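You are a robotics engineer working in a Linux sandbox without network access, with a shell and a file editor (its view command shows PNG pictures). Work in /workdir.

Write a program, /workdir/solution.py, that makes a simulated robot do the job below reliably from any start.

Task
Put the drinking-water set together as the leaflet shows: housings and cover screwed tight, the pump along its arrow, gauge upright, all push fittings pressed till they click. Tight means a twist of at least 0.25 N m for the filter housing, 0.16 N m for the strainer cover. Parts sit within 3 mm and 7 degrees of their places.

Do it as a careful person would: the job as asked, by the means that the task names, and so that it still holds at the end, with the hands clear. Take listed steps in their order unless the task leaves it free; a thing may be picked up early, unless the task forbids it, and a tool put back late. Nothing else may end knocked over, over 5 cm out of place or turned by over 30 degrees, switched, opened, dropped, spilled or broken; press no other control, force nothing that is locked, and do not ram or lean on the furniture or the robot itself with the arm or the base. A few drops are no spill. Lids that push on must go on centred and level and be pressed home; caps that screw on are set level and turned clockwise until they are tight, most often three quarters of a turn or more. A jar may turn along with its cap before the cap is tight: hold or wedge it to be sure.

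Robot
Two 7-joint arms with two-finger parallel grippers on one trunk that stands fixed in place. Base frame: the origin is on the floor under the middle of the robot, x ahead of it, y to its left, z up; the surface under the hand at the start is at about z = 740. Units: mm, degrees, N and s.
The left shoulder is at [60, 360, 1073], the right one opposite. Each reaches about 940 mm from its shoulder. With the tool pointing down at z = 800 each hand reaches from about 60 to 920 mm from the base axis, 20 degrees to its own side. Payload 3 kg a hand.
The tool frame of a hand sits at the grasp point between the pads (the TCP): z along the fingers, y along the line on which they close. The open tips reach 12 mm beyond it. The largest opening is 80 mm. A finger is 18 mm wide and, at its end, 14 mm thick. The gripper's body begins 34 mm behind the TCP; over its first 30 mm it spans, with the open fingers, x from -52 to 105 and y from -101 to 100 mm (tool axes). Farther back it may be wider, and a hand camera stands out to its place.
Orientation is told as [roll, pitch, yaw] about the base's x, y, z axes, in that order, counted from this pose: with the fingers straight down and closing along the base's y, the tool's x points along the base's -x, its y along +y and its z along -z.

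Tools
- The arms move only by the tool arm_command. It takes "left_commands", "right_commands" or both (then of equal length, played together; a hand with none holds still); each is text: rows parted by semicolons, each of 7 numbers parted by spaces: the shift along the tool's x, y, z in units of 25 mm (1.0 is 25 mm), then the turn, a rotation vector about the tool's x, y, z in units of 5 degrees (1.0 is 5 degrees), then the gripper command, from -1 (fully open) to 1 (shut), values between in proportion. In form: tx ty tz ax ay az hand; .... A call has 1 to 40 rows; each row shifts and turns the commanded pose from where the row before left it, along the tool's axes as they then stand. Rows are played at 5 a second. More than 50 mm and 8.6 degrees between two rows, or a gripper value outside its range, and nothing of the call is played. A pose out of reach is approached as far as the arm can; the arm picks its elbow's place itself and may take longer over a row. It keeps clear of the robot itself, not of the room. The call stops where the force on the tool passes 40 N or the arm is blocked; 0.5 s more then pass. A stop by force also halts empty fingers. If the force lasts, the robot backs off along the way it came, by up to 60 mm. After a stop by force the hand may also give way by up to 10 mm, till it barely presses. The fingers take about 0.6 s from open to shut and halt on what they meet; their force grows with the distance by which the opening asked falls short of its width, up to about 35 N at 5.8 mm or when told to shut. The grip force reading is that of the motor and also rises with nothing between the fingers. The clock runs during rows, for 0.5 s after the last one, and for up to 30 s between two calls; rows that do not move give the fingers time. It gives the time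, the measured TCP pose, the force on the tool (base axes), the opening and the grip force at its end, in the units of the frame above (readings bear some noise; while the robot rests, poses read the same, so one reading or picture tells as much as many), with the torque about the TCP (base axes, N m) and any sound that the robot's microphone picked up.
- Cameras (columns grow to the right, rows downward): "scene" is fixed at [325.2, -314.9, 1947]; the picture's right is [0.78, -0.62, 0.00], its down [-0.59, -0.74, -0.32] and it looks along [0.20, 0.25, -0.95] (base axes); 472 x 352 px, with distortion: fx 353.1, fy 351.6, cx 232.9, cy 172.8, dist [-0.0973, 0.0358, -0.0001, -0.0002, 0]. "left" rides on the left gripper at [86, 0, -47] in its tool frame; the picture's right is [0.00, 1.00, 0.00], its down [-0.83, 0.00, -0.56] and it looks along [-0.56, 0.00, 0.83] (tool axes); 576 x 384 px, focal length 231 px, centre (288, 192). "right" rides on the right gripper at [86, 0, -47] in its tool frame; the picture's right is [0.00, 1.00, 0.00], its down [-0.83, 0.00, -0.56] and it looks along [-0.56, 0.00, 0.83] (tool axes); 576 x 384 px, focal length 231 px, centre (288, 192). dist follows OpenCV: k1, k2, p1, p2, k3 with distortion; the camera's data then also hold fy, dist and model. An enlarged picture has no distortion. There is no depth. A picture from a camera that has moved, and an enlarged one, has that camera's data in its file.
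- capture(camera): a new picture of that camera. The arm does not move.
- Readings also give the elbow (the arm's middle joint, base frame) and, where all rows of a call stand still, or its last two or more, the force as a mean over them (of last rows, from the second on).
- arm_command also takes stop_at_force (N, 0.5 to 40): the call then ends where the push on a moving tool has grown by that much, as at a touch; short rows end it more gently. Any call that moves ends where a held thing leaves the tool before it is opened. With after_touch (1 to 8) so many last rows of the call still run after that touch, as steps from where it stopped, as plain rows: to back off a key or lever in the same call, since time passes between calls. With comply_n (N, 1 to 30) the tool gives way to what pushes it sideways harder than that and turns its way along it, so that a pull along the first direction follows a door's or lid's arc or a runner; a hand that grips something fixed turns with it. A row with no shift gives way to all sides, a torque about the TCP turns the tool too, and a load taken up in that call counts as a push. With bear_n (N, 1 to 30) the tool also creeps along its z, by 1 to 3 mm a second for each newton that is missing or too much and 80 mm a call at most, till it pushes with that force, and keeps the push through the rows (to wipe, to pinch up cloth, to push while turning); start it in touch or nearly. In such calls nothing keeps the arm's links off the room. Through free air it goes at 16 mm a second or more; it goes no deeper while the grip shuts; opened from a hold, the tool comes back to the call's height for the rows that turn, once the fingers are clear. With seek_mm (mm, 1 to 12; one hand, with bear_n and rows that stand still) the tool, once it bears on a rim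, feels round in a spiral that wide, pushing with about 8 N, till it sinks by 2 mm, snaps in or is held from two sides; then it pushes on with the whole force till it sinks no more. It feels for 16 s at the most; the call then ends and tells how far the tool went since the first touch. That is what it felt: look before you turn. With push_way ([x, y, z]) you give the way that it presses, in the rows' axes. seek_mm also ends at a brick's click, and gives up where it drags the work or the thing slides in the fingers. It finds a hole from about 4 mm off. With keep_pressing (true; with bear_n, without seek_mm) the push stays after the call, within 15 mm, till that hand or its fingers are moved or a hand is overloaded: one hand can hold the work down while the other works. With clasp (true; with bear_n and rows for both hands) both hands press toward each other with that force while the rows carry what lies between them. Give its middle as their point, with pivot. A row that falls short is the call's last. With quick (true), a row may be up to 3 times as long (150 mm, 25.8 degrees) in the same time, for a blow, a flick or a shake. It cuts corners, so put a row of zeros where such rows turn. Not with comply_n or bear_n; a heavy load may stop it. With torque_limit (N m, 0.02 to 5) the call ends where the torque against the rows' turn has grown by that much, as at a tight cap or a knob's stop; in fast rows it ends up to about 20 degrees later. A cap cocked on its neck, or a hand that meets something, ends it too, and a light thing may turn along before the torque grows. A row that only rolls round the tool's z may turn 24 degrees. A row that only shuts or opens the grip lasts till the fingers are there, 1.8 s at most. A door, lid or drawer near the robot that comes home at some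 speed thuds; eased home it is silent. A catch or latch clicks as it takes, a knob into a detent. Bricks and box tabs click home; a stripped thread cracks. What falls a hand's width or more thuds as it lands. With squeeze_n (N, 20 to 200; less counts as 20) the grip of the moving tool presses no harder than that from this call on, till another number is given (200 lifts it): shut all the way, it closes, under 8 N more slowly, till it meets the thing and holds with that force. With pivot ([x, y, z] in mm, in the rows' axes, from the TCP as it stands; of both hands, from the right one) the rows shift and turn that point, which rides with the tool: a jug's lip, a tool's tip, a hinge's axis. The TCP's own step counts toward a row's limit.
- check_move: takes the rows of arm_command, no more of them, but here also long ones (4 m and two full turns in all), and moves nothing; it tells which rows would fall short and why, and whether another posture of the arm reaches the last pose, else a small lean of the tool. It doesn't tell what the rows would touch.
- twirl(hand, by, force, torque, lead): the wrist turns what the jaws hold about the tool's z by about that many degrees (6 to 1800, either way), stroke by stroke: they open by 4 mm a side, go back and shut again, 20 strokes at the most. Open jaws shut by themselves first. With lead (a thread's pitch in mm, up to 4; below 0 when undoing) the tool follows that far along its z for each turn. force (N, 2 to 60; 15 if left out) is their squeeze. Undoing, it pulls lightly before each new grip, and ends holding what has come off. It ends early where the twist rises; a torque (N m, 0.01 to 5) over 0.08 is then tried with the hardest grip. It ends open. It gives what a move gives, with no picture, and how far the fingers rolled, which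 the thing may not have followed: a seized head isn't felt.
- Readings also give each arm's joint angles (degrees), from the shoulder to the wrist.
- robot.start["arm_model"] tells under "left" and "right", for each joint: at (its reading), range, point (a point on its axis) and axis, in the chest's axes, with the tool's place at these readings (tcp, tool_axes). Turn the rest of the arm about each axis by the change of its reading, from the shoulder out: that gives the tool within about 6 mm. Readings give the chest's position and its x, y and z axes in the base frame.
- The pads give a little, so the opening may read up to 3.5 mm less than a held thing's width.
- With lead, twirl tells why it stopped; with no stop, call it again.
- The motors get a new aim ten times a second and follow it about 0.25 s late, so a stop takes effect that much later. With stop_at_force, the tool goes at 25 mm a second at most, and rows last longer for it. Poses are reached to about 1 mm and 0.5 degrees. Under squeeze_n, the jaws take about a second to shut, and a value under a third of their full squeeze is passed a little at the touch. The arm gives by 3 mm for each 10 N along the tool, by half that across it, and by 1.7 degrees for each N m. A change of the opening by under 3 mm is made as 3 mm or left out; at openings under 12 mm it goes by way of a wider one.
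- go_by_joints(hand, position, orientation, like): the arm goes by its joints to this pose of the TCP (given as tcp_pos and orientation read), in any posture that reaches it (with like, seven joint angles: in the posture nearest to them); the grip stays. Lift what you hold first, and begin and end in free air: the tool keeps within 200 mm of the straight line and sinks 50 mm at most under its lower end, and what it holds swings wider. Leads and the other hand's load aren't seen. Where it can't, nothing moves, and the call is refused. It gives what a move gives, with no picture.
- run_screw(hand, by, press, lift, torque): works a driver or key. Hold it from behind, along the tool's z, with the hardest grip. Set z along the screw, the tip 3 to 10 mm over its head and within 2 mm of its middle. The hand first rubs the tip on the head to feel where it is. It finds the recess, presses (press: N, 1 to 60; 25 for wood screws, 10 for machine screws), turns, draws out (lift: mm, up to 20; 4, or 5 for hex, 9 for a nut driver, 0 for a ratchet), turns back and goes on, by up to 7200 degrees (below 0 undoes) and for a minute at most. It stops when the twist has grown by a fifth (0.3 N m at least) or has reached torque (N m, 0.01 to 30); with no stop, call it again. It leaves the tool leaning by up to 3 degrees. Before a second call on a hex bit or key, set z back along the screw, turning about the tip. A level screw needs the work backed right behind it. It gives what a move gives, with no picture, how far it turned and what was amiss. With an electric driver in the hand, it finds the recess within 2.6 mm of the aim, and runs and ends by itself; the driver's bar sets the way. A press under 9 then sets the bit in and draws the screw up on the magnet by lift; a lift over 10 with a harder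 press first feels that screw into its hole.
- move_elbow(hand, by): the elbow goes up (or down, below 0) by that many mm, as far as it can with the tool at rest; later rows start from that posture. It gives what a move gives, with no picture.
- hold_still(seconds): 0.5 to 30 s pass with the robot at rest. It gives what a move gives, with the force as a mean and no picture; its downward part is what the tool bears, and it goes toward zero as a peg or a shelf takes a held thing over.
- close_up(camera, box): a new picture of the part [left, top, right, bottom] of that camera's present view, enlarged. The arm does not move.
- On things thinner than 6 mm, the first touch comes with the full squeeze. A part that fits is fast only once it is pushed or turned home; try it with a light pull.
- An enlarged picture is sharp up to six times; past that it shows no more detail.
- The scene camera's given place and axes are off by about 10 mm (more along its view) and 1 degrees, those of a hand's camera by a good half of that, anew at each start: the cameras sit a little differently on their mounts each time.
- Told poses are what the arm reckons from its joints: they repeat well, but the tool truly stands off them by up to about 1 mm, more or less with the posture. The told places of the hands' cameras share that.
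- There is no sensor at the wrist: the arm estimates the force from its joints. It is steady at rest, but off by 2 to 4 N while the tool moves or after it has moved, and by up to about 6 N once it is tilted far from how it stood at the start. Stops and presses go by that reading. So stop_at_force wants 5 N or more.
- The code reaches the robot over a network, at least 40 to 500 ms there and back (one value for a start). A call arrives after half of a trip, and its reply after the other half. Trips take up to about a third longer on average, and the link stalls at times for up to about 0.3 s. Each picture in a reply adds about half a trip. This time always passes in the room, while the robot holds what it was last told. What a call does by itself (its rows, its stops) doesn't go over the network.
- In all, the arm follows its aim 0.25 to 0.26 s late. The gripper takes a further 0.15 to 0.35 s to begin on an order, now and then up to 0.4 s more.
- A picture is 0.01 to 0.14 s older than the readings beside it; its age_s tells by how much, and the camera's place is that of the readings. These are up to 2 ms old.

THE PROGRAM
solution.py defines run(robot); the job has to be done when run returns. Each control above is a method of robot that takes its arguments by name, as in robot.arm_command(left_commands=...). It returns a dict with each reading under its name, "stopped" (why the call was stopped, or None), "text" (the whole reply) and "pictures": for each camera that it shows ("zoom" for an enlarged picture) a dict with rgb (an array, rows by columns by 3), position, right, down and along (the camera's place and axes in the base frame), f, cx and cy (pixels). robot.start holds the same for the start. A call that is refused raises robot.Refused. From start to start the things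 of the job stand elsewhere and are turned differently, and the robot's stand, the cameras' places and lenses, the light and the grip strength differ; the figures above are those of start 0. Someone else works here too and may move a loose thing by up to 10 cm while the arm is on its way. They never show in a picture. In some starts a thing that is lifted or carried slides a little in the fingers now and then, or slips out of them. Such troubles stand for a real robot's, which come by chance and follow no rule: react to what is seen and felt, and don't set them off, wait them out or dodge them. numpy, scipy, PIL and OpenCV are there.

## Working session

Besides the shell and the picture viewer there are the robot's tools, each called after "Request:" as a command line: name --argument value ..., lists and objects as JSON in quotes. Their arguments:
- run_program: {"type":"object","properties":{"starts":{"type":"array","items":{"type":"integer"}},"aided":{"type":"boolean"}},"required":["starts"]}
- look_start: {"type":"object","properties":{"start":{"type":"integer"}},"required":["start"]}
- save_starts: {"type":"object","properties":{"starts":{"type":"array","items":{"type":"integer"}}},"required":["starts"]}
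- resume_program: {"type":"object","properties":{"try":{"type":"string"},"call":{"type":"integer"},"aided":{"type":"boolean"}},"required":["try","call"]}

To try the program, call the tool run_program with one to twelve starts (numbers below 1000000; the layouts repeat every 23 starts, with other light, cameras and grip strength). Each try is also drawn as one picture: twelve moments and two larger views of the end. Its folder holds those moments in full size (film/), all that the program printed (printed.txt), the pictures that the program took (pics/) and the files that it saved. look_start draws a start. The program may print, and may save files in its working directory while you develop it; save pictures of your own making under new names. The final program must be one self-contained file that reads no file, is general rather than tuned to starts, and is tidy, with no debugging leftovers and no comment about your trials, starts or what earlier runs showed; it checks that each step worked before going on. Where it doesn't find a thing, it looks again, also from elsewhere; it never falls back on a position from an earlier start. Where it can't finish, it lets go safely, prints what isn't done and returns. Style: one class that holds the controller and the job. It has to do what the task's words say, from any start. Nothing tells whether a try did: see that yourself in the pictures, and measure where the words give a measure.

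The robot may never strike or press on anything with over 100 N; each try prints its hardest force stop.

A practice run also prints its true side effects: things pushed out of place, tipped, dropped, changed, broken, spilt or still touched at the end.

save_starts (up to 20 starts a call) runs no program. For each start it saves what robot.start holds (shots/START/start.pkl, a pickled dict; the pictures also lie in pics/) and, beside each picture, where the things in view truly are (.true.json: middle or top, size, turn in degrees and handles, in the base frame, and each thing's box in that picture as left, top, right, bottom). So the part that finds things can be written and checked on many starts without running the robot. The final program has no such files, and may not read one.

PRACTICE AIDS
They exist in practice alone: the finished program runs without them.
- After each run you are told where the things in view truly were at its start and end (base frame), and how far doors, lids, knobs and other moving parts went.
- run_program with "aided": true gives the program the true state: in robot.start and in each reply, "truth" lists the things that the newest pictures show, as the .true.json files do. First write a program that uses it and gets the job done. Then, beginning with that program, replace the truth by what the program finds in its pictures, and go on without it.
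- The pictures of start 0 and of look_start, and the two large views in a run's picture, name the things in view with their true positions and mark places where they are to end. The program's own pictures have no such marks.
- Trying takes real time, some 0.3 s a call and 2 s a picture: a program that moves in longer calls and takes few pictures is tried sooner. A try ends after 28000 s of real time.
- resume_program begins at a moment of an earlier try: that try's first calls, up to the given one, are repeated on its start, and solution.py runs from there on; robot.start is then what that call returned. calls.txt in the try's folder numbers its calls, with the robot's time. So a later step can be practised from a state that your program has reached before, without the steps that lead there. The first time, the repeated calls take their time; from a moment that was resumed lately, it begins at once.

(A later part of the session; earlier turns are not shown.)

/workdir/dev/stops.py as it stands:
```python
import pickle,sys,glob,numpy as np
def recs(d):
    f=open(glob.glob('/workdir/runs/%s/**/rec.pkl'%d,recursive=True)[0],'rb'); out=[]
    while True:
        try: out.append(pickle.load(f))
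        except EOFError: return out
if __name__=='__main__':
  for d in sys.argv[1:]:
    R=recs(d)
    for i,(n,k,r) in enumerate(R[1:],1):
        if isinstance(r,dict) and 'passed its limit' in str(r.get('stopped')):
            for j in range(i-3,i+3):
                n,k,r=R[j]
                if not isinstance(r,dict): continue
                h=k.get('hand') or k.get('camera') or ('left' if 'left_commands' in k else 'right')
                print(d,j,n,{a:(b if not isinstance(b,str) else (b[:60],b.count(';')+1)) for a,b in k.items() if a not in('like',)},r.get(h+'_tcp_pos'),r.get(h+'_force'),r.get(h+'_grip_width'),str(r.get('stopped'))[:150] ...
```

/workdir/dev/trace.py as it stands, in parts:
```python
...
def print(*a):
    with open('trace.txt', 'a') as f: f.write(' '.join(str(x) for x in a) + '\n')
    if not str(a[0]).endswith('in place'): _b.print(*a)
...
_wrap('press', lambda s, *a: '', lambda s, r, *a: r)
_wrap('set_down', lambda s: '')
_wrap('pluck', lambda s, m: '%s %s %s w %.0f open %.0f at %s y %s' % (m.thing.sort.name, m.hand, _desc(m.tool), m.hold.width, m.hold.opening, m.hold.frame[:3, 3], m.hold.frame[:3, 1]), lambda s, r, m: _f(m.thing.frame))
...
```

Request:
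run_program --starts '[208,209,210,211,212,213,214,215,216,217,218,219]'

```text
start 208: the program ran to its end; ended at 1473 s after 785 calls; force stops 0; side effects: none; picture: runs/091_start208/film.png
truly, at the start (base frame, mm): seal ring middle [564.0, 360.0, 750.0], turned -104.0 degrees; white cartridge middle [521.0, -33.0, 775.0], turned -39.0 degrees; seal ring middle [651.0, 338.0, 750.0], turned -104.0 degrees; black cartridge middle [657.0, 172.0, 775.0], turned -168.0 degrees; seal ring middle [738.0, 315.0, 750.0], turned -104.0 degrees; orange cartridge middle [523.0, 68.0, 775.0], turned 119.0 degrees; strainer mesh middle [827.0, 278.0, 757.0], turned 40.0 degrees; filter housing middle [797.0, -226.0, 768.0], turned 49.0 degrees; filter housing middle [740.0, -538.0, 768.0], turned 88.0 degrees; filter housing middle [764.0, 163.0, 768.0], turned -162.0 degrees; strainer cover middle [575.0, 204.0, 760.0], turned -115.0 degrees; water pump middle [851.0, -485.0, 765.0], turned -174.0 degrees; link pipe middle [514.0, -238.0, 748.0], turned 122.0 degrees; blue hose tail middle [806.0, -332.0, 749.0], turned -98.0 degrees; link pipe middle [702.0, -404.0, 748.0], turned 16.0 degrees; green hose tail middle [437.0, -349.0, 749.0], turned 107.0 degrees
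truly, at the end (base frame, mm): seal ring middle [713.0, -189.0, 766.0], turned 61.0 degrees; white cartridge middle [711.0, -12.0, 819.0], turned -27.0 degrees; seal ring middle [712.0, -100.0, 766.0], turned -168.0 degrees; black cartridge middle [713.0, -100.0, 819.0], turned 67.0 degrees; seal ring middle [712.0, -13.0, 766.0], turned -155.0 degrees; orange cartridge middle [712.0, -189.0, 819.0], turned 86.0 degrees; strainer mesh middle [625.0, 38.0, 795.0], turned 20.0 degrees; filter housing middle [712.0, -188.0, 821.0], turned -59.0 degrees; filter housing middle [712.0, -12.0, 821.0], turned -64.0 degrees; filter housing middle [712.0, -100.0, 822.0], turned -64.0 degrees; strainer cover middle [625.0, 37.0, 792.0], turned 90.0 degrees; water pump middle [625.0, -100.0, 789.0], turned -90.0 degrees; link pipe middle [625.0, -156.0, 820.0], turned 90.0 degrees; blue hose tail middle [712.0, 52.0, 794.0], turned -16.0 degrees; link pipe middle [625.0, -45.0, 820.0], turned 90.0 degrees; green hose tail middle [712.0, -252.0, 794.0], turned -163.0 degrees
seal ring: in place
seal ring: in place
seal ring: in place
white cartridge: in place
black cartridge: in place
orange cartridge: in place
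filter housing: in place
filter housing: in place
filter housing: in place
strainer mesh: in place
strainer cover: in place
pump: in place
link pipe: in place
link pipe: in place
blue hose tail: in place
green hose tail: in place
gauge: in place
the set is together

start 209: the program ran to its end; ended at 1737 s after 874 calls; force stops 0; side effects: none; picture: runs/091_start209/film.png
truly, at the start (base frame, mm): seal ring middle [631.0, 368.0, 750.0], turned -84.0 degrees; white cartridge middle [418.0, 268.0, 775.0], turned -25.0 degrees; seal ring middle [721.0, 377.0, 750.0], turned -84.0 degrees; black cartridge middle [513.0, 27.0, 775.0], turned -31.0 degrees; seal ring middle [811.0, 386.0, 750.0], turned -84.0 degrees; orange cartridge middle [547.0, 214.0, 775.0], turned 63.0 degrees; strainer mesh middle [542.0, 97.0, 757.0], turned -147.0 degrees; filter housing middle [819.0, -35.0, 768.0], turned -147.0 degrees; filter housing middle [829.0, -244.0, 768.0], turned 55.0 degrees; filter housing middle [788.0, 212.0, 768.0], turned 46.0 degrees; strainer cover middle [784.0, 67.0, 760.0], turned -3.0 degrees; water pump middle [453.0, -173.0, 765.0], turned -152.0 degrees; link pipe middle [852.0, -377.0, 748.0], turned -113.0 degrees; blue hose tail middle [544.0, -225.0, 749.0], turned -48.0 degrees; link pipe middle [741.0, -389.0, 748.0], turned 137.0 degrees; green hose tail middle [426.0, -305.0, 749.0], turned 41.0 degrees
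truly, at the end (base frame, mm): seal ring middle [713.0, -138.0, 766.0], turned 79.0 degrees; white cartridge middle [712.0, 38.0, 819.0], turned -135.0 degrees; seal ring middle [712.0, 38.0, 766.0], turned -109.0 degrees; black cartridge middle [713.0, -50.0, 819.0], turned -128.0 degrees; seal ring middle [712.0, -49.0, 766.0], turned -140.0 degrees; orange cartridge middle [712.0, -138.0, 819.0], turned -123.0 degrees; strainer mesh middle [626.0, 87.0, 795.0], turned -57.0 degrees; filter housing middle [712.0, -138.0, 821.0], turned -78.0 degrees; filter housing middle [712.0, 38.0, 821.0], turned -137.0 degrees; filter housing middle [712.0, -50.0, 821.0], turned -166.0 degrees; strainer cover middle [625.0, 87.0, 792.0], turned 8.0 degrees; water pump middle [625.0, -50.0, 789.0], turned -90.0 degrees; link pipe middle [625.0, 5.0, 820.0], turned 90.0 degrees; blue hose tail middle [712.0, 102.0, 794.0], turned -18.0 degrees; link pipe middle [625.0, -105.0, 820.0], turned 90.0 degrees; green hose tail middle [712.0, -202.0, 794.0], turned -161.0 degrees
seal ring: in place
looking for the seal ring
seal ring: in place
looking for the seal ring
seal ring: in place
white cartridge: in place
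black cartridge: in place
the arm was stopped: stopped in row 4 (left hand): the held thing left the tool; the commanded pose is now the measured one
looking for the orange cartridge
orange cartridge: in place
filter housing: in place
filter housing: in place
filter housing: in place
strainer mesh: in place
the arm was stopped: stopped (left hand): the held thing left the tool; the commanded pose is now the measured one
looking for the strainer cover
looking for the strainer cover
strainer cover: in place
pump: in place
link pipe: in place
link pipe: in place
blue hose tail: in place
green hose tail: in place
gauge: in place
the set is together

start 210: the program ran to its end; ended at 1978 s after 1057 calls; force stops 0; side effects: none; picture: runs/091_start210/film.png
truly, at the start (base frame, mm): seal ring middle [504.0, 277.0, 750.0], turned -94.0 degrees; white cartridge middle [783.0, 74.0, 775.0], turned 47.0 degrees; seal ring middle [593.0, 270.0, 750.0], turned -94.0 degrees; black cartridge middle [885.0, 61.0, 775.0], turned -104.0 degrees; seal ring middle [683.0, 264.0, 750.0], turned -94.0 degrees; orange cartridge middle [588.0, 370.0, 775.0], turned -143.0 degrees; strainer mesh middle [832.0, -19.0, 757.0], turned -96.0 degrees; filter housing middle [727.0, -426.0, 768.0], turned -162.0 degrees; filter housing middle [931.0, -503.0, 768.0], turned -98.0 degrees; filter housing middle [526.0, 164.0, 768.0], turned -157.0 degrees; strainer cover middle [504.0, 24.0, 760.0], turned -138.0 degrees; water pump middle [442.0, -488.0, 765.0], turned 123.0 degrees; link pipe middle [472.0, -266.0, 748.0], turned -47.0 degrees; blue hose tail middle [802.0, -218.0, 749.0], turned 119.0 degrees; link pipe middle [806.0, -310.0, 748.0], turned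 92.0 degrees; green hose tail middle [376.0, -380.0, 749.0], turned 124.0 degrees
truly, at the end (base frame, mm): seal ring middle [712.0, -238.0, 766.0], turned 165.0 degrees; white cartridge middle [712.0, -63.0, 819.0], turned 32.0 degrees; seal ring middle [713.0, -151.0, 766.0], turned -111.0 degrees; black cartridge middle [713.0, -150.0, 819.0], turned -85.0 degrees; seal ring middle [712.0, -62.0, 766.0], turned -173.0 degrees; orange cartridge middle [712.0, -238.0, 819.0], turned 2.0 degrees; strainer mesh middle [626.0, -13.0, 795.0], turned 108.0 degrees; filter housing middle [712.0, -150.0, 821.0], turned -67.0 degrees; filter housing middle [712.0, -238.0, 821.0], turned -19.0 degrees; filter housing middle [712.0, -62.0, 821.0], turned 88.0 degrees; strainer cover middle [625.0, -13.0, 792.0], turned 14.0 degrees; water pump middle [625.0, -150.0, 789.0], turned -90.0 degrees; link pipe middle [625.0, -95.0, 820.0], turned 90.0 degrees; blue hose tail middle [712.0, 2.0, 794.0], turned -41.0 degrees; link pipe middle [625.0, -206.0, 820.0], turned 90.0 degrees; green hose tail middle [712.0, -302.0, 794.0], turned -163.0 degrees
seal ring: in place
seal ring: in place
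seal ring: in place
white cartridge: in place
black cartridge: in place
orange cartridge: in place
filter housing: in place
filter housing: in place
the arm was stopped: stopped in row 2 (right hand): the held thing left the tool; the commanded pose is now the measured one
looking for the filter housing
looking for the filter housing
filter housing: in place
strainer mesh: in place
the arm was stopped: stopped in row 4 (right hand): the held thing left the tool; the commanded pose is now the measured one
looking for the strainer cover
strainer cover: in place
looking for the pump
the arm was stopped: stopped in row 3 (right hand): the held thing left the tool; the commanded pose is now the measured one
looking for the pump
the arm was stopped: stopped in row 3 (right hand): the held thing left the tool; the commanded pose is now the measured one
looking for the pump
looking for the pump
pump: in place
link pipe: in place
link pipe: in place
the arm was stopped: stopped in row 1 (left hand): the held thing left the tool; the commanded pose is now the measured one
looking for the blue hose tail
blue hose tail: in place
green hose tail: in place
gauge: in place
the set is together

start 211: the program ran to its end; ended at 1674 s after 913 calls; force stops 0; side effects: none; picture: runs/091_start211/film.png
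truly, at the start (base frame, mm): seal ring middle [617.0, 395.0, 750.0], turned -86.0 degrees; white cartridge middle [504.0, 344.0, 775.0], turned 174.0 degrees; seal ring middle [707.0, 401.0, 750.0], turned -86.0 degrees; black cartridge middle [481.0, -42.0, 775.0], turned 144.0 degrees; seal ring middle [797.0, 407.0, 750.0], turned -86.0 degrees; orange cartridge middle [774.0, 115.0, 775.0], turned 67.0 degrees; strainer mesh middle [687.0, 284.0, 757.0], turned -107.0 degrees; filter housing middle [875.0, -382.0, 768.0], turned -104.0 degrees; filter housing middle [762.0, -288.0, 768.0], turned 3.0 degrees; filter housing middle [866.0, 267.0, 768.0], turned 36.0 degrees; strainer cover middle [541.0, 0.0, 760.0], turned 89.0 degrees; water pump middle [710.0, -511.0, 765.0], turned 84.0 degrees; link pipe middle [446.0, -287.0, 748.0], turned 172.0 degrees; blue hose tail middle [787.0, -542.0, 749.0], turned 7.0 degrees; link pipe middle [689.0, -380.0, 748.0], turned 124.0 degrees; green hose tail middle [573.0, -182.0, 749.0], turned 164.0 degrees
truly, at the end (base frame, mm): seal ring middle [712.0, -139.0, 766.0], turned 57.0 degrees; white cartridge middle [711.0, 38.0, 819.0], turned 179.0 degrees; seal ring middle [712.0, 39.0, 766.0], turned -168.0 degrees; black cartridge middle [713.0, -50.0, 819.0], turned 9.0 degrees; seal ring middle [712.0, -50.0, 766.0], turned -161.0 degrees; orange cartridge middle [713.0, -137.0, 819.0], turned 31.0 degrees; strainer mesh middle [625.0, 87.0, 795.0], turned -115.0 degrees; filter housing middle [712.0, -138.0, 821.0], turned -83.0 degrees; filter housing middle [712.0, -50.0, 821.0], turned -61.0 degrees; filter housing middle [712.0, 38.0, 821.0], turned 72.0 degrees; strainer cover middle [625.0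, 87.0, 792.0], turned 76.0 degrees; water pump middle [625.0, -50.0, 789.0], turned -90.0 degrees; link pipe middle [625.0, 5.0, 820.0], turned 90.0 degrees; blue hose tail middle [712.0, 102.0, 794.0], turned -14.0 degrees; link pipe middle [625.0, -105.0, 820.0], turned 90.0 degrees; green hose tail middle [712.0, -202.0, 794.0], turned -162.0 degrees
seal ring: in place
seal ring: in place
seal ring: in place
white cartridge: in place
black cartridge: in place
orange cartridge: in place
filter housing: in place
filter housing: in place
filter housing: in place
strainer mesh: in place
strainer cover: in place
pump: in place
link pipe: in place
link pipe: in place
blue hose tail: in place
green hose tail: in place
gauge: in place
the set is together

start 212: the program ran to its end; ended at 1485 s after 857 calls; force stops 0; side effects: none; picture: runs/091_start212/film.png
truly, at the start (base frame, mm): seal ring middle [567.0, 483.0, 750.0], turned -97.0 degrees; white cartridge middle [473.0, 324.0, 775.0], turned -73.0 degrees; seal ring middle [657.0, 472.0, 750.0], turned -97.0 degrees; black cartridge middle [498.0, 3.0, 775.0], turned -108.0 degrees; seal ring middle [746.0, 461.0, 750.0], turned -97.0 degrees; orange cartridge middle [493.0, 210.0, 775.0], turned -170.0 degrees; strainer mesh middle [848.0, 364.0, 757.0], turned 148.0 degrees; filter housing middle [686.0, -338.0, 768.0], turned -147.0 degrees; filter housing middle [752.0, -422.0, 768.0], turned -11.0 degrees; filter housing middle [846.0, 428.0, 768.0], turned 6.0 degrees; strainer cover middle [708.0, 305.0, 760.0], turned 28.0 degrees; water pump middle [445.0, -165.0, 765.0], turned 101.0 degrees; link pipe middle [820.0, -55.0, 748.0], turned 89.0 degrees; blue hose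 tail middle [515.0, -64.0, 749.0], turned 8.0 degrees; link pipe middle [755.0, -202.0, 748.0], turned -88.0 degrees; green hose tail middle [479.0, -440.0, 749.0], turned -6.0 degrees
truly, at the end (base frame, mm): seal ring middle [712.0, 51.0, 766.0], turned -142.0 degrees; white cartridge middle [711.0, 138.0, 819.0], turned -79.0 degrees; seal ring middle [712.0, -38.0, 766.0], turned -163.0 degrees; black cartridge middle [712.0, 50.0, 819.0], turned -78.0 degrees; seal ring middle [712.0, 137.0, 766.0], turned -153.0 degrees; orange cartridge middle [713.0, -38.0, 819.0], turned 89.0 degrees; strainer mesh middle [625.0, 188.0, 795.0], turned -142.0 degrees; filter housing middle [712.0, -38.0, 821.0], turned -75.0 degrees; filter housing middle [712.0, 50.0, 821.0], turned -130.0 degrees; filter housing middle [712.0, 138.0, 821.0], turned 57.0 degrees; strainer cover middle [625.0, 187.0, 792.0], turned 75.0 degrees; water pump middle [625.0, 50.0, 789.0], turned -90.0 degrees; link pipe middle [625.0, 105.0, 820.0], turned 90.0 degrees; blue hose tail middle [712.0, 202.0, 794.0], turned -16.0 degrees; link pipe middle [625.0, -6.0, 820.0], turned 90.0 degrees; green hose tail middle [712.0, -102.0, 794.0], turned -161.0 degrees
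seal ring: in place
seal ring: in place
seal ring: in place
white cartridge: in place
black cartridge: in place
orange cartridge: in place
filter housing: in place
filter housing: in place
filter housing: in place
strainer mesh: in place
strainer cover: in place
pump: in place
link pipe: in place
link pipe: in place
blue hose tail: in place
green hose tail: in place
gauge: in place
the set is together

start 213: the program ran to its end; ended at 1522 s after 841 calls; force stops 0; side effects: none; picture: runs/091_start213/film.png
truly, at the start (base frame, mm): seal ring middle [586.0, 433.0, 750.0], turned -105.0 degrees; white cartridge middle [947.0, 375.0, 775.0], turned -104.0 degrees; seal ring middle [673.0, 409.0, 750.0], turned -105.0 degrees; black cartridge middle [550.0, 22.0, 775.0], turned -155.0 degrees; seal ring middle [760.0, 386.0, 750.0], turned -105.0 degrees; orange cartridge middle [606.0, 311.0, 775.0], turned 165.0 degrees; strainer mesh middle [758.0, 237.0, 757.0], turned 131.0 degrees; filter housing middle [875.0, 75.0, 768.0], turned -86.0 degrees; filter housing middle [804.0, -265.0, 768.0], turned 75.0 degrees; filter housing middle [835.0, 302.0, 768.0], turned 5.0 degrees; strainer cover middle [425.0, 178.0, 760.0], turned -83.0 degrees; water pump middle [456.0, -301.0, 765.0], turned 152.0 degrees; link pipe middle [496.0, -388.0, 748.0], turned -7.0 degrees; blue hose tail middle [724.0, -392.0, 749.0], turned -69.0 degrees; link pipe middle [470.0, -127.0, 748.0], turned 168.0 degrees; green hose tail middle [508.0, -52.0, 749.0], turned -29.0 degrees
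truly, at the end (base frame, mm): seal ring middle [762.0, 87.0, 766.0], turned -149.0 degrees; white cartridge middle [762.0, 87.0, 819.0], turned -68.0 degrees; seal ring middle [761.0, -88.0, 766.0], turned 59.0 degrees; black cartridge middle [763.0, 0.0, 819.0], turned 105.0 degrees; seal ring middle [762.0, 1.0, 766.0], turned -143.0 degrees; orange cartridge middle [763.0, -88.0, 819.0], turned 32.0 degrees; strainer mesh middle [675.0, 137.0, 795.0], turned 128.0 degrees; filter housing middle [762.0, 88.0, 821.0], turned 71.0 degrees; filter housing middle [762.0, 0.0, 821.0], turned -122.0 degrees; filter housing middle [762.0, -88.0, 821.0], turned -168.0 degrees; strainer cover middle [675.0, 137.0, 792.0], turned 90.0 degrees; water pump middle [675.0, 0.0, 789.0], turned -90.0 degrees; link pipe middle [675.0, 55.0, 820.0], turned 90.0 degrees; blue hose tail middle [762.0, 152.0, 794.0], turned -1.0 degrees; link pipe middle [675.0, -56.0, 820.0], turned 90.0 degrees; green hose tail middle [762.0, -152.0, 794.0], turned 180.0 degrees
seal ring: in place
seal ring: in place
seal ring: in place
white cartridge: in place
black cartridge: in place
orange cartridge: in place
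filter housing: in place
filter housing: in place
filter housing: in place
strainer mesh: in place
strainer cover: in place
pump: in place
link pipe: in place
link pipe: in place
blue hose tail: in place
green hose tail: in place
gauge: in place
the set is together

start 214: the program ran to its end; ended at 1548 s after 819 calls; force stops 0; side effects: none; picture: runs/091_start214/film.png
truly, at the start (base frame, mm): seal ring middle [583.0, 380.0, 750.0], turned -86.0 degrees; white cartridge middle [812.0, 218.0, 775.0], turned 4.0 degrees; seal ring middle [673.0, 386.0, 750.0], turned -86.0 degrees; black cartridge middle [408.0, 178.0, 775.0], turned -37.0 degrees; seal ring middle [762.0, 393.0, 750.0], turned -86.0 degrees; orange cartridge middle [493.0, 114.0, 775.0], turned 14.0 degrees; strainer mesh middle [815.0, 163.0, 757.0], turned 46.0 degrees; filter housing middle [915.0, -296.0, 768.0], turned -8.0 degrees; filter housing middle [767.0, -553.0, 768.0], turned -91.0 degrees; filter housing middle [872.0, 422.0, 768.0], turned 113.0 degrees; strainer cover middle [729.0, 210.0, 760.0], turned -118.0 degrees; water pump middle [757.0, -299.0, 765.0], turned -123.0 degrees; blue hose tail middle [444.0, -185.0, 749.0], turned 42.0 degrees; link pipe middle [500.0, -68.0, 748.0], turned 81.0 degrees; green hose tail middle [829.0, -446.0, 749.0], turned -102.0 degrees; pressure gauge middle [657.0, -260.0, 760.0], turned -156.0 degrees
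truly, at the end (base frame, mm): seal ring middle [713.0, -137.0, 766.0], turned 65.0 degrees; white cartridge middle [712.0, 38.0, 819.0], turned -8.0 degrees; seal ring middle [711.0, 38.0, 766.0], turned -160.0 degrees; black cartridge middle [713.0, -50.0, 819.0], turned -123.0 degrees; seal ring middle [712.0, -50.0, 766.0], turned -173.0 degrees; orange cartridge middle [713.0, -138.0, 819.0], turned -120.0 degrees; strainer mesh middle [625.0, 86.0, 795.0], turned 18.0 degrees; filter housing middle [712.0, -138.0, 821.0], turned -62.0 degrees; filter housing middle [712.0, 38.0, 821.0], turned -137.0 degrees; filter housing middle [712.0, -50.0, 821.0], turned -153.0 degrees; strainer cover middle [625.0, 87.0, 792.0], turned 91.0 degrees; water pump middle [625.0, -50.0, 789.0], turned -90.0 degrees; link pipe middle [625.0, 5.0, 820.0], turned 90.0 degrees; blue hose tail middle [712.0, 102.0, 794.0], turned -15.0 degrees; link pipe middle [625.0, -105.0, 820.0], turned 90.0 degrees; green hose tail middle [712.0, -202.0, 794.0], turned -163.0 degrees
seal ring: in place
seal ring: in place
seal ring: in place
white cartridge: in place
black cartridge: in place
orange cartridge: in place
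filter housing: in place
filter housing: in place
filter housing: in place
strainer mesh: in place
strainer cover: in place
pump: in place
link pipe: in place
link pipe: in place
blue hose tail: in place
green hose tail: in place
gauge: in place
the set is together

start 215: the program ran to its end; ended at 1881 s after 895 calls; force stops 0; side effects: none; picture: runs/091_start215/film.png
truly, at the start (base frame, mm): seal ring middle [681.0, 264.0, 750.0], turned -81.0 degrees; white cartridge middle [758.0, 123.0, 775.0], turned -131.0 degrees; seal ring middle [770.0, 278.0, 750.0], turned -81.0 degrees; black cartridge middle [606.0, -14.0, 775.0], turned 31.0 degrees; seal ring middle [859.0, 293.0, 750.0], turned -81.0 degrees; orange cartridge middle [445.0, 220.0, 775.0], turned 97.0 degrees; strainer mesh middle [591.0, -180.0, 757.0], turned -69.0 degrees; filter housing middle [867.0, -398.0, 768.0], turned -73.0 degrees; filter housing middle [662.0, -693.0, 768.0], turned 139.0 degrees; filter housing middle [595.0, 105.0, 768.0], turned 103.0 degrees; strainer cover middle [879.0, -90.0, 760.0], turned 112.0 degrees; water pump middle [436.0, -285.0, 765.0], turned 63.0 degrees; link pipe middle [500.0, -80.0, 748.0], turned 155.0 degrees; blue hose tail middle [488.0, -516.0, 749.0], turned 125.0 degrees; link pipe middle [909.0, -588.0, 748.0], turned -86.0 degrees; green hose tail middle [550.0, -253.0, 749.0], turned 98.0 degrees
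truly, at the end (base frame, mm): seal ring middle [762.0, -238.0, 766.0], turned 154.0 degrees; white cartridge middle [762.0, -63.0, 819.0], turned 152.0 degrees; seal ring middle [761.0, -63.0, 766.0], turned -131.0 degrees; black cartridge middle [762.0, -151.0, 819.0], turned 34.0 degrees; seal ring middle [762.0, -150.0, 766.0], turned -118.0 degrees; orange cartridge middle [761.0, -238.0, 819.0], turned 34.0 degrees; strainer mesh middle [675.0, -13.0, 795.0], turned 12.0 degrees; filter housing middle [762.0, -150.0, 821.0], turned -121.0 degrees; filter housing middle [762.0, -238.0, 822.0], turned 152.0 degrees; filter housing middle [762.0, -62.0, 821.0], turned -136.0 degrees; strainer cover middle [675.0, -13.0, 792.0], turned 40.0 degrees; water pump middle [675.0, -150.0, 789.0], turned -90.0 degrees; link pipe middle [675.0, -95.0, 820.0], turned 90.0 degrees; blue hose tail middle [762.0, 2.0, 794.0], turned 7.0 degrees; link pipe middle [675.0, -206.0, 820.0], turned 90.0 degrees; green hose tail middle [762.0, -302.0, 794.0], turned -160.0 degrees
seal ring: in place
seal ring: in place
seal ring: in place
white cartridge: in place
black cartridge: in place
orange cartridge: in place
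filter housing: in place
filter housing: in place
the arm was stopped: stopped (right hand): the held thing left the tool; the commanded pose is now the measured one
looking for the filter housing
filter housing: in place
strainer mesh: in place
strainer cover: in place
pump: in place
link pipe: in place
link pipe: in place
blue hose tail: in place
green hose tail: in place
gauge: in place
the set is together

start 216: the program ran to its end; ended at 1693 s after 837 calls; force stops 1, the hardest at 40 N; side effects: none; picture: runs/091_start216/film.png
truly, at the start (base frame, mm): seal ring middle [502.0, 344.0, 750.0], turned -84.0 degrees; white cartridge middle [823.0, 114.0, 775.0], turned 50.0 degrees; seal ring middle [592.0, 353.0, 750.0], turned -84.0 degrees; black cartridge middle [448.0, 420.0, 775.0], turned -97.0 degrees; seal ring middle [681.0, 362.0, 750.0], turned -84.0 degrees; orange cartridge middle [642.0, 187.0, 775.0], turned 45.0 degrees; strainer mesh middle [531.0, 11.0, 757.0], turned -178.0 degrees; filter housing middle [795.0, -279.0, 768.0], turned -1.0 degrees; filter housing middle [731.0, -467.0, 768.0], turned -26.0 degrees; filter housing middle [851.0, 257.0, 768.0], turned -47.0 degrees; strainer cover middle [862.0, 380.0, 760.0], turned 101.0 degrees; water pump middle [809.0, -133.0, 765.0], turned 105.0 degrees; link pipe middle [458.0, -538.0, 748.0], turned -13.0 degrees; blue hose tail middle [364.0, -390.0, 749.0], turned 106.0 degrees; link pipe middle [442.0, -180.0, 748.0], turned -105.0 degrees; green hose tail middle [730.0, -243.0, 749.0], turned -104.0 degrees
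truly, at the end (base frame, mm): seal ring middle [711.0, -49.0, 766.0], turned -163.0 degrees; white cartridge middle [713.0, 38.0, 819.0], turned 100.0 degrees; seal ring middle [712.0, -139.0, 766.0], turned 59.0 degrees; black cartridge middle [713.0, -50.0, 819.0], turned 78.0 degrees; seal ring middle [713.0, 37.0, 766.0], turned -172.0 degrees; orange cartridge middle [713.0, -138.0, 819.0], turned -113.0 degrees; strainer mesh middle [625.0, 87.0, 795.0], turned -140.0 degrees; filter housing middle [712.0, -138.0, 821.0], turned -76.0 degrees; filter housing middle [712.0, -50.0, 821.0], turned -62.0 degrees; filter housing middle [712.0, 38.0, 821.0], turned -136.0 degrees; strainer cover middle [625.0, 87.0, 792.0], turned 60.0 degrees; water pump middle [625.0, -50.0, 789.0], turned -90.0 degrees; link pipe middle [625.0, 5.0, 820.0], turned 90.0 degrees; blue hose tail middle [712.0, 102.0, 794.0], turned -19.0 degrees; link pipe middle [625.0, -106.0, 820.0], turned 90.0 degrees; green hose tail middle [712.0, -202.0, 794.0], turned -170.0 degrees
seal ring: in place
seal ring: in place
seal ring: in place
white cartridge: in place
black cartridge: in place
orange cartridge: in place
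filter housing: in place
filter housing: in place
filter housing: in place
strainer mesh: in place
strainer cover: in place
pump: in place
link pipe: in place
link pipe: in place
blue hose tail: in place
green hose tail: in place
gauge: in place
the set is together

start 217: the program ran to its end; ended at 1664 s after 935 calls; force stops 0; side effects: none; picture: runs/091_start217/film.png
truly, at the start (base frame, mm): seal ring middle [573.0, 207.0, 750.0], turned -107.0 degrees; white cartridge middle [482.0, -79.0, 775.0], turned -10.0 degrees; seal ring middle [659.0, 180.0, 750.0], turned -107.0 degrees; black cartridge middle [556.0, -43.0, 775.0], turned -138.0 degrees; seal ring middle [745.0, 154.0, 750.0], turned -107.0 degrees; orange cartridge middle [647.0, 89.0, 775.0], turned -115.0 degrees; strainer mesh middle [913.0, 143.0, 757.0], turned 141.0 degrees; filter housing middle [819.0, -388.0, 768.0], turned -138.0 degrees; filter housing middle [724.0, -608.0, 768.0], turned 143.0 degrees; filter housing middle [518.0, 351.0, 768.0], turned -117.0 degrees; strainer cover middle [832.0, 225.0, 760.0], turned 101.0 degrees; water pump middle [939.0, -471.0, 765.0], turned -169.0 degrees; link pipe middle [687.0, -383.0, 748.0], turned -12.0 degrees; blue hose tail middle [547.0, -158.0, 749.0], turned 171.0 degrees; link pipe middle [434.0, -522.0, 748.0], turned 143.0 degrees; green hose tail middle [401.0, -193.0, 749.0], turned -27.0 degrees
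truly, at the end (base frame, mm): seal ring middle [712.0, -237.0, 766.0], turned 142.0 degrees; white cartridge middle [712.0, -62.0, 819.0], turned -21.0 degrees; seal ring middle [712.0, -149.0, 766.0], turned -131.0 degrees; black cartridge middle [712.0, -150.0, 819.0], turned 176.0 degrees; seal ring middle [712.0, -62.0, 766.0], turned -171.0 degrees; orange cartridge middle [712.0, -238.0, 819.0], turned -139.0 degrees; strainer mesh middle [626.0, -13.0, 795.0], turned 93.0 degrees; filter housing middle [712.0, -238.0, 821.0], turned -83.0 degrees; filter housing middle [712.0, -150.0, 821.0], turned -67.0 degrees; filter housing middle [712.0, -62.0, 821.0], turned 90.0 degrees; strainer cover middle [625.0, -13.0, 792.0], turned 67.0 degrees; water pump middle [625.0, -150.0, 789.0], turned -90.0 degrees; link pipe middle [625.0, -205.0, 820.0], turned 90.0 degrees; blue hose tail middle [712.0, 2.0, 794.0], turned -24.0 degrees; link pipe middle [625.0, -95.0, 820.0], turned 90.0 degrees; green hose tail middle [712.0, -302.0, 794.0], turned -164.0 degrees
seal ring: in place
seal ring: in place
seal ring: in place
white cartridge: in place
black cartridge: in place
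orange cartridge: in place
filter housing: in place
filter housing: in place
filter housing: in place
strainer mesh: in place
looking for the strainer cover
strainer cover: in place
pump: in place
link pipe: in place
link pipe: in place
blue hose tail: in place
green hose tail: in place
gauge: in place
the set is together

start 218: the program ran to its end; ended at 1721 s after 856 calls; force stops 0; side effects: none; picture: runs/091_start218/film.png
truly, at the start (base frame, mm): seal ring middle [503.0, 308.0, 750.0], turned -93.0 degrees; white cartridge middle [697.0, 140.0, 775.0], turned 90.0 degrees; seal ring middle [593.0, 303.0, 750.0], turned -93.0 degrees; black cartridge middle [587.0, 405.0, 775.0], turned -91.0 degrees; seal ring middle [683.0, 299.0, 750.0], turned -93.0 degrees; orange cartridge middle [862.0, 271.0, 775.0], turned -64.0 degrees; strainer mesh middle [793.0, 268.0, 757.0], turned 143.0 degrees; filter housing middle [819.0, -527.0, 768.0], turned 133.0 degrees; filter housing middle [874.0, -377.0, 768.0], turned 56.0 degrees; filter housing middle [569.0, 206.0, 768.0], turned 149.0 degrees; strainer cover middle [546.0, -17.0, 760.0], turned -98.0 degrees; water pump middle [443.0, -103.0, 765.0], turned -28.0 degrees; link pipe middle [473.0, -550.0, 748.0], turned -99.0 degrees; blue hose tail middle [697.0, -347.0, 749.0], turned -87.0 degrees; link pipe middle [471.0, -227.0, 748.0], turned -25.0 degrees; green hose tail middle [720.0, -427.0, 749.0], turned 168.0 degrees
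truly, at the end (base frame, mm): seal ring middle [712.0, -13.0, 766.0], turned -156.0 degrees; white cartridge middle [712.0, -12.0, 819.0], turned 61.0 degrees; seal ring middle [712.0, -100.0, 766.0], turned 154.0 degrees; black cartridge middle [713.0, -100.0, 819.0], turned 111.0 degrees; seal ring middle [712.0, -189.0, 766.0], turned 54.0 degrees; orange cartridge middle [713.0, -188.0, 819.0], turned -9.0 degrees; strainer mesh middle [625.0, 38.0, 795.0], turned 129.0 degrees; filter housing middle [712.0, -188.0, 821.0], turned -89.0 degrees; filter housing middle [712.0, -100.0, 821.0], turned -62.0 degrees; filter housing middle [712.0, -12.0, 821.0], turned 73.0 degrees; strainer cover middle [625.0, 37.0, 792.0], turned 81.0 degrees; water pump middle [625.0, -100.0, 789.0], turned -90.0 degrees; link pipe middle [625.0, -156.0, 820.0], turned 90.0 degrees; blue hose tail middle [712.0, 52.0, 794.0], turned 14.0 degrees; link pipe middle [625.0, -45.0, 820.0], turned 90.0 degrees; green hose tail middle [712.0, -252.0, 794.0], turned -165.0 degrees
seal ring: in place
seal ring: in place
seal ring: in place
white cartridge: in place
black cartridge: in place
orange cartridge: in place
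filter housing: in place
filter housing: in place
filter housing: in place
strainer mesh: in place
strainer cover: in place
pump: in place
link pipe: in place
link pipe: in place
blue hose tail: in place
green hose tail: in place
gauge: in place
the set is together

start 219: the program ran to its end; ended at 1833 s after 981 calls; force stops 0; side effects: none; picture: runs/091_start219/film.png
truly, at the start (base frame, mm): seal ring middle [638.0, 411.0, 750.0], turned -99.0 degrees; white cartridge middle [595.0, 205.0, 775.0], turned -51.0 degrees; seal ring middle [727.0, 397.0, 750.0], turned -99.0 degrees; black cartridge middle [469.0, 139.0, 775.0], turned 102.0 degrees; seal ring middle [816.0, 383.0, 750.0], turned -99.0 degrees; orange cartridge middle [454.0, 13.0, 775.0], turned -32.0 degrees; strainer mesh middle [656.0, 301.0, 757.0], turned 11.0 degrees; filter housing middle [827.0, -300.0, 792.0], turned -85.0 degrees; filter housing middle [817.0, -200.0, 768.0], turned 43.0 degrees; filter housing middle [816.0, 48.0, 768.0], turned 98.0 degrees; strainer cover middle [509.0, -63.0, 760.0], turned 140.0 degrees; water pump middle [800.0, -468.0, 765.0], turned 175.0 degrees; link pipe middle [461.0, -162.0, 748.0], turned 19.0 degrees; blue hose tail middle [659.0, -440.0, 749.0], turned -172.0 degrees; link pipe middle [709.0, -351.0, 748.0], turned 166.0 degrees; green hose tail middle [703.0, -284.0, 749.0], turned -79.0 degrees
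truly, at the end (base frame, mm): seal ring middle [712.0, -50.0, 766.0], turned 158.0 degrees; white cartridge middle [713.0, 38.0, 819.0], turned -59.0 degrees; seal ring middle [712.0, -139.0, 766.0], turned 57.0 degrees; black cartridge middle [713.0, -50.0, 819.0], turned -9.0 degrees; seal ring middle [712.0, 37.0, 766.0], turned -158.0 degrees; orange cartridge middle [712.0, -138.0, 819.0], turned -176.0 degrees; strainer mesh middle [625.0, 86.0, 795.0], turned 116.0 degrees; filter housing middle [712.0, 38.0, 821.0], turned -62.0 degrees; filter housing middle [712.0, -138.0, 821.0], turned -84.0 degrees; filter housing middle [712.0, -50.0, 821.0], turned -133.0 degrees; strainer cover middle [625.0, 87.0, 792.0], turned 92.0 degrees; water pump middle [625.0, -50.0, 789.0], turned -90.0 degrees; link pipe middle [625.0, 5.0, 820.0], turned 90.0 degrees; blue hose tail middle [712.0, 102.0, 794.0], turned 22.0 degrees; link pipe middle [625.0, -106.0, 820.0], turned 90.0 degrees; green hose tail middle [712.0, -202.0, 794.0], turned -166.0 degrees
the arm was stopped: stopped in row 3 (left hand): the held thing left the tool; the commanded pose is now the measured one
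looking for the seal ring
seal ring: in place
seal ring: in place
seal ring: in place
white cartridge: in place
black cartridge: in place
orange cartridge: in place
looking for the filter housing
filter housing: in place
filter housing: in place
filter housing: in place
the strainer mesh can't be put down
looking for the strainer mesh
strainer mesh: in place
strainer cover: in place
pump: in place
link pipe: in place
link pipe: in place
looking for the blue hose tail
blue hose tail: in place
green hose tail: in place
gauge: in place
the set is together
```

```bash
cd /workdir; cat > dev/twirls.py <<'E'
import sys,glob; sys.path.insert(0,'/workdir/dev')
from stops import recs
import numpy as np
for d in sorted(glob.glob('/workdir/runs/%s_*'%sys.argv[1])):
    R=recs(d.split('/')[-1]); cups={}
    for i,(n,k,r) in enumerate(R[1:],1):
        if n=='twirl':
            p=np.array(r[k['hand']+'_tcp_pos'][:2]); key=next((c for c in cups if np.hypot(*(p-c))<30),tuple(p))
            cups.setdefault(key,[]).append((r.get('fingers rolled',0),r['stopped'],r.get('heard')))
    print(d[-3:],' | '.join('%d %s'%(sum(x[0] for x in v),''.join('T' if 'torque asked' in str(x[1]) else '?' if x[1] else '' for x in v)) for v in cups.values()), {str(r.get('heard'))[:30] for n,k,r in R[1:] if isinstance(r,dict) and r.get('heard')}, sum('snap' in str(r.get('heard')) for n,k,r in R[1:] if isinstance(r,dict)))
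    last=v=list(cups.values())[-1][-1][1]
print(last)
E
python3 dev/twirls.py 091; python3 dev/stops.py 091_start216 | cut -c1-330
```

```text
208 1086 T | 1093 T | 1085 T | 1043 T {'snap'} 6
209 1086 T | 1093 T | 1086 T | 1097 T {'snap', 'thud'} 6
210 1092 T | 1106 T | 1078 T | 1097 T {'snap'} 6
211 1201 T | 1094 T | 1088 T | 1081 T {'snap'} 6
212 1086 T | 1077 T | 1086 T | 1061 T {'snap'} 6
213 1093 T | 1082 T | 1082 T | 1097 T {'snap'} 6
214 1087 T | 1083 T | 1082 T | 1062 T {'snap'} 6
215 1092 T | 1070 T | 1093 T | 1092 T {'snap', 'thud'} 6
216 1093 T | 1101 T | 1082 T | 1081 T {'snap'} 6
217 1092 T | 1082 T | 1082 T | 1111 T {'snap'} 6
218 1086 T | 1082 T | 1101 T | 1082 T {'snap'} 6
219 1086 T | 1064 T | 1086 T | 1092 T {'snap'} 6
the twist at the wrist rose to the torque asked for
091_start216 63 arm_command {'right_commands': ('-0.0222 -0.0174 0.0314 -0.0773 0.0040 0.0726 -0.1750', 1)} [712.1, -136.8, 802.8] [-0.8, 0.4, 0.5] 46.9 None
091_start216 64 arm_command {'right_commands': ('0.0199 0.0230 -0.0285 0.0229 -0.0161 -0.0275 -0.1750', 1)} [711.4, -136.7, 803.7] [-0.7, -0.7, 0.9] 46.9 None
091_start216 65 arm_command {'right_commands': ('0.0004 -0.0005 0.0744 0.0018 -0.0012 -0.0021 -0.1750; 0.0005', 13), 'stop_at_force': 9} [711.4, -136.5, 792.1] [-1.0, 1.6, -1.0] 46.9 stopped in row 10 (right hand): the force on the tool changed by as much as was asked; the commanded pose now lies on the row's line, as far along 
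091_start216 66 arm_command {'right_commands': ('0.0000 -0.0000 -0.0000 0.0000 0.0000 0.0000 -0.1750; 0.0000 ', 13), 'bear_n': 16} [712.5, -137.2, 781.3] [-3.2, -0.2, -0.8] 47.2 stopped in row 7 (right hand): the force on the tool passed its limit at 40 N (the readings are from after the stop); the commanded pose is now the me
091_start216 67 arm_command {'right_commands': ('-0.0003 0.0000 -0.1600 0.0000 0.0000 0.0000 -0.1750', 1)} [712.9, -137.2, 784.5] [-1.5, 0.4, -1.6] 46.9 None
091_start216 68 arm_command {'right_commands': ('0.0000 0.0000 0.0000 0.0000 0.0000 0.0000 -0.3500; 0.0000 0.', 2)} [712.9, -137.2, 784.5] [-1.5, 0.4, -1.5] 54.1 None
```

```bash
cd /workdir; timeout 560 python3 dev/tplay.py 091_start219 > /dev/null 2>&1; awk '/> mount.* 9 strainer mesh/,/> mount.* 10 strainer cover/' /tmp/tp_091_start219/trace.txt | cut -c1-200 | head -70
```

```text
(no output)
```

```bash
cd /workdir; cat dev/tplay.py; ls /tmp/tp_091_start219 | head -5; tail -5 /tmp/tp_091_start219/trace.txt | cut -c1-300; grep -n "mount\|mesh" /tmp/tp_091_start219/trace.txt | cut -c1-160 | head -40
```

```text
"""tplay.py rundir [maxcall] [SRC]: traced replay into /tmp/tp_<rundir>/ (default source: the run's own)"""
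import sys,os,pickle; sys.path.insert(0,'/workdir/dev')
from play import *
class Lazy:
    def __init__(s,d,n): s.f=open('/workdir/runs/%s/rec.pkl'%d,'rb'); s.k=-1; s.n=n
    def __len__(s): return s.n
    def __getitem__(s,i):
        while s.k<i:
            try: s.cur=pickle.load(s.f)
            except EOFError: raise Diverged('end')
            s.k+=1
        return s.cur
def tplay(d,n=99999,src=None,extra=''):
    own=open('/workdir/runs/%s/solution.py'%d).read().split('# ---- dev: record all calls')[0]
    if src: own=''.join(open(f).read() for f in sorted(glob.glob(src+'/*.py')))+''.join(own.partition('# ---- dev: injected')[1:])
    a,m,b=own.partition('# ---- dev: injected')
    os.system('rm -rf /tmp/tp_%s; mkdir -p /tmp/tp_%s'%(d,d))
    text=a+open('/workdir/dev/trace.py').read()+'RESUME=""\nUNTIL=99\n'+m+b.replace('_N=[0]','')+extra
    open('/tmp/tp_%s/code.py'%d,'w').write(text)
    g={}; exec(compile(text,'/tmp/tp_%s/code.py'%d,'exec'),g)
    os.chdir('/tmp/tp_'+d)
    try: g['run'](Fake(Lazy(d,n+1)))
    except Diverged as e: print(e)
    return g
if __name__=='__main__': tplay(sys.argv[1],*([int(sys.argv[2])]+sys.argv[3:] if sys.argv[2:] else []))
code.py
f018_1.jpg
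f018_2.jpg
f018_3.jpg
f018_4.jpg
    if before: _p('>', name, 't=%.0f c=%d' % (s.now['time'], _N[0]), before(s, *a, **k))
                                                                     ~~~~~~^^^^^^^^^^^^
TypeError: <lambda>() takes 1 positional argument but 2 were given

cpu 62 calls 79
20:  match strainer mesh 0.77 0.56 True [655.  299.5 741.1] ax[ -0.  -0. 100.] yaw-9
42:    strainer mesh [655.  299.5 741.1] ax[ -0.  -0. 100.] yaw-9
77:> mount t=158 c=62 0 seal ring
93:    if self.mount(step):
96:    s.mount = lambda step: old(step) if st['first'] <= step.number < UNTIL else step.number == UNTIL and _save(s) or True
101:  File "/tmp/tp_091_start219/code.py", line 2211, in mount
```

```bash
cd /workdir; sed -i "s/_wrap('set_down', lambda s: '')/_wrap('set_down', lambda s, *a: '')/" dev/trace.py; sed -n 77,90p /tmp/tp_091_start219/trace.txt | cut -c1-220; timeout 560 python3 dev/tplay.py 091_start219 > /dev/null 2>&1; awk '/> mount.* 9 strainer mesh/,/> mount.* 10 strainer cover/' /tmp/tp_091_start219/trace.txt | cut -c1-200 | head -70
```

```text
> mount t=158 c=62 0 seal ring
  > bring t=158 c=62 seal ring left 15h>15h mode 3 cost 3.6 last True from [637.7 410.1 749. ] ax[ -0.   0. 100.] yaw10 to [ 712.3 -138.3  779.5] ax[  0.   0. 100.] yaw-30
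      fit pic20  score 0.86 [ 0.9 -0.1 -0.8  0.  -0.1  0. ]
      . arm_command {'squeeze_n': 200} c=75 t=175.7 tcp [639.3 410.7 757.1] F [ 0.4  0.4 -1.2] w 36.0 heard None rolled None STOP None
    < take True [638.6 410.  749. ] ax[ -0.   0. 100.] yaw10 w 36.0
    . arm_command {} c=77 t=178.7 tcp [638.9 410.2 852.2] F [ 1.1  0.1 -2.4] w 36.0 heard None rolled None STOP the held thing left the tool; the commanded pose
the arm was stopped: stopped in row 3 (left hand): the held thing left the tool; the commanded pose is now the measured one
  fit pic21  score 0.48 [-0.7 -0.8  2.2  0.1  1.1  0. ]
  fit pic21  score 0.61 [-1.8 -0.5  4.  -0.7 -0.6 -2.5]
  fit pic21  score 0.62 [-9.5 -0.2  3.8 -0.9 -0.4 -2.6]
  fit pic21  score 0.58 [ 5.7 -0.7  4.4 -0.5 -0.8 -2.2]
Traceback (most recent call last):
  File "/tmp/tp_091_start219/code.py", line 2363, in run
    else: s.run()
> mount t=928 c=462 9 strainer mesh
  > bring t=928 c=462 strainer mesh left 0>0 mode 0 cost 1.0 last True from [655.  299.5 741.1] ax[ -0.  -0. 100.] yaw-9 to [625.2  86.6 778.4] ax[  0.   0. 100.] yaw-75
      fit pic57  score 0.76 [ 0.3  0.5 -0.4 -0.1 -0.1 -0. ]
      . arm_command {'squeeze_n': 20} c=475 t=947.9 tcp [655.3 300.  768.3] F [ 1.5  1.  -0.7] w 22.4 heard None rolled None STOP None
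    < take True [655.3 300.1 740.7] ax[ -0.   0. 100.] yaw-9 w 22.4
    fit pic58  score 0.54 [ 0.5 -1.  -1.   0.  -0.9 -0. ]
    fit pic58  score 0.52 [-3.8 -0.5 -0.4  1.1  7.  -0. ]
    fit pic58  score 0.50 [-4.1 -0.1 -2.8  2.2 -8.3 -0.2]
    fit pic58  score 0.48 [ 5.  -0.1 -4.6  2.2 10.1  0.2]
    fit pic58  score 0.49 [-4.6  0.1 -2.3  0.9 -2.3  0. ]
    fit pic58  score 0.29 [-0.5  0.1 -0.3  1.4  3.  -0.2]
    fit pic58  score 0.52 [ 6.  -0.1  0.  -0.4 -1.1  0.4]
    fit pic58  score 0.60 [-4.9 -0.2 -1.7  2.8  7.2 -0.7]
    fit pic58  score 0.42 [ 0.1  0.2 -0.2  1.5  2.   0.3]
    > replan_held t=953 c=480 grip off [-4.   0.4 -3.3] [ -2.9 -19.2   0.4]
    < replan_held True
    fit pic59  score 0.47 [ 0.2  0.1  0.3 -0.1  0.   0. ]
    fit pic59  score 0.51 [-2.4  0.2  3.4 -1.7 -9.1 -0.2]
    fit pic59  score 0.50 [-5.1 -0.1  0.4 -0.9 -8.8 -0.1]
    fit pic59  score 0.51 [ 6.7  0.1  2.4 -1.5 -3.6  0. ]
    fit pic59  score 0.52 [-6.1  0.2 -1.2 -1.3  2.  -0.2]
    fit pic59  score 0.48 [-0.2 -0.1 -1.1 -1.7  6.5  1.5]
    fit pic59  score 0.53 [ 4.6  0.2  0.7 -2.   2.1 -1.7]
    fit pic59  score 0.55 [-2.2  0.   2.7  0.6  1.7 -0.4]
    fit pic59  score 0.51 [ 0.3  0.   2.5 -1.6  2.8  0.2]
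    > replan_held t=958 c=484 grip off [-3.3 -0.1  1.1] [ -0.6 -13.7   0.4]
    < replan_held True
    fit pic60  score 0.56 [ 0.2 -0.2  0.2  0.  -0.  -0. ]
    fit pic60  score 0.62 [-1.4  0.1  0.7 -0.5 -3.8 -0.4]
    fit pic60  score 0.57 [-5.2 -0.1 -0.6  1.2  0.8 -0.7]
    fit pic60  score 0.59 [ 1.4  0.2  5.1 -0.8  5.6 -1.2]
    fit pic60  score 0.51 [ 1.2 -0.   3.3 -0.1 -5.2  0. ]
    fit pic60  score 0.52 [ 1.   0.1 -0.9 -1.3 -2.1 -0.5]
    fit pic60  score 0.57 [ 6.2  0.1 -0.1 -1.7 -0.4 -0.9]
    fit pic60  score 0.52 [ 1.   0.2 -0.  -2.3 -4.6  0.6]
    fit pic60  score 0.61 [ 0.7  0.1 -0.4 -0.6  1.2 -0.2]
    fit pic60 plate score 0.45 [ 0.1 -1.3 -0.3 -0.  -0.   0.1]
      . arm_command {'stop_at_force': 7} c=492 t=967.2 tcp [625.3  94.  820.4] F [ 0.  -0.8  0.7] w 22.4 heard None rolled None STOP the force on the tool changed by as much as was 
      . arm_command {'stop_at_force': 7} c=493 t=968.5 tcp [625.2  94.  820.4] F [-0.3  0.   1.1] w 22.4 heard None rolled None STOP the force on the tool changed by as much as was 
    < lower False off [ 0.2  0.4 16.8] F [-0.3  0.   1.1]
    fit pic61  score 0.60 [ 0.1  0.1 -0.2 -0.   0.   0. ]
    fit pic61  score 0.58 [-0.5  0.  -0.  -0.8 -0.7  0.2]
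    fit pic61  score 0.50 [ 0.3 -0.4 -2.9  1.8  1.9 -0.4]
    fit pic61  score 0.55 [ 1.5  0.2  5.1 -0.4  4.9 -1.4]
    fit pic61  score 0.49 [ 2.3 -0.1  2.3 -1.  -3.3  1.3]
    fit pic61  score 0.55 [-2.9  0.   0.7 -4.  -3.4  1.5]
    fit pic61  score 0.56 [ 6.2  0.1 -2.1 -0.1  5.  -0.8]
    fit pic61  score 0.59 [ 1.  -0.2  2.7  0.9  0.1  0.5]
    fit pic61  score 0.58 [ 2.7 -0.1 -1.4 -1.6  2.2  1.1]
    fit pic61 plate score 0.44 [ 0.1 -1.3 -0.6  0.  -0.   0.1]
      . arm_command {'stop_at_force': 7} c=502 t=977.1 tcp [625.   93.9 820.3] F [-0.1 -0.6 -0.3] w 22.4 heard None rolled None STOP the force on the tool changed by as much as was 
      . arm_command {'bear_n': 8, 'push_way': [0.4909037536151407, -0.053186330791484215, 0.8695888217447967], 'seek_mm': 4} c=503 t=992.9 tcp [629.7  84.2 806.5] F [-0.2  1.5  1.6] w 22.0 heard None 
      . arm_command {'stop_at_force': 7} c=504 t=994.4 tcp [629.6  84.2 806.5] F [-0.7  1.7  1. ] w 22.0 heard None rolled None STOP the force on the tool changed by as much as was 
    < lower False off [ 4.8 -9.2  3.4] F [-0.7  1.7  1. ]
    fit pic62  score 0.30 [-0.1  0.3  0.5  0.  -0.  -0. ]
    fit pic62  score 0.42 [-3.4 -0.   1.5  1.7 -4.9 -0.7]
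    fit pic62  score 0.48 [-0.5 -0.  -1.5 -1.3  4.8  0.8]
    fit pic62  score 0.43 [ 0.4 -0.   0.4  0.4 -0.8  0.1]
    fit pic62  score 0.47 [ 1.9 -0.2  3.1 -1.7 -3.3  2.1]
    fit pic62  score 0.42 [ 0.9 -0.1 -0.8  0.1 -1.2  1.3]
    fit pic62  score 0.54 [ 2.6  0.  -2.4 -1.   0.5 -0. ]
    fit pic62  score 0.57 [ 7.4  0.3 -2.3 -1.4  0.7 -0.7]
    fit pic62  score 0.43 [-2.1 -0.2  0.9  1.2  2.5  0.7]
    > replan_held t=999 c=509 grip off [ 5.6 -0.9  3.1] [ 1.9 -8.9  1.2]
    < replan_held True
    fit pic63  score 0.13 [-0.6 -0.1 -0.2  0.  -0.1 -0. ]
    fit pic63  score 0.38 [ 4.1 -0.   5.7 -0.1  1.7  0.2]
    fit pic63  score 0.44 [ 5.7  1.  -5.3 -3.2  0.4  6.1]
    fit pic63  score 0.45 [-2.8  0.1  0.5 -1.9 -3.2  1.2]
    fit pic63  score 0.38 [-1.  -0.1  2.9  0.4  1.7  0.4]
```

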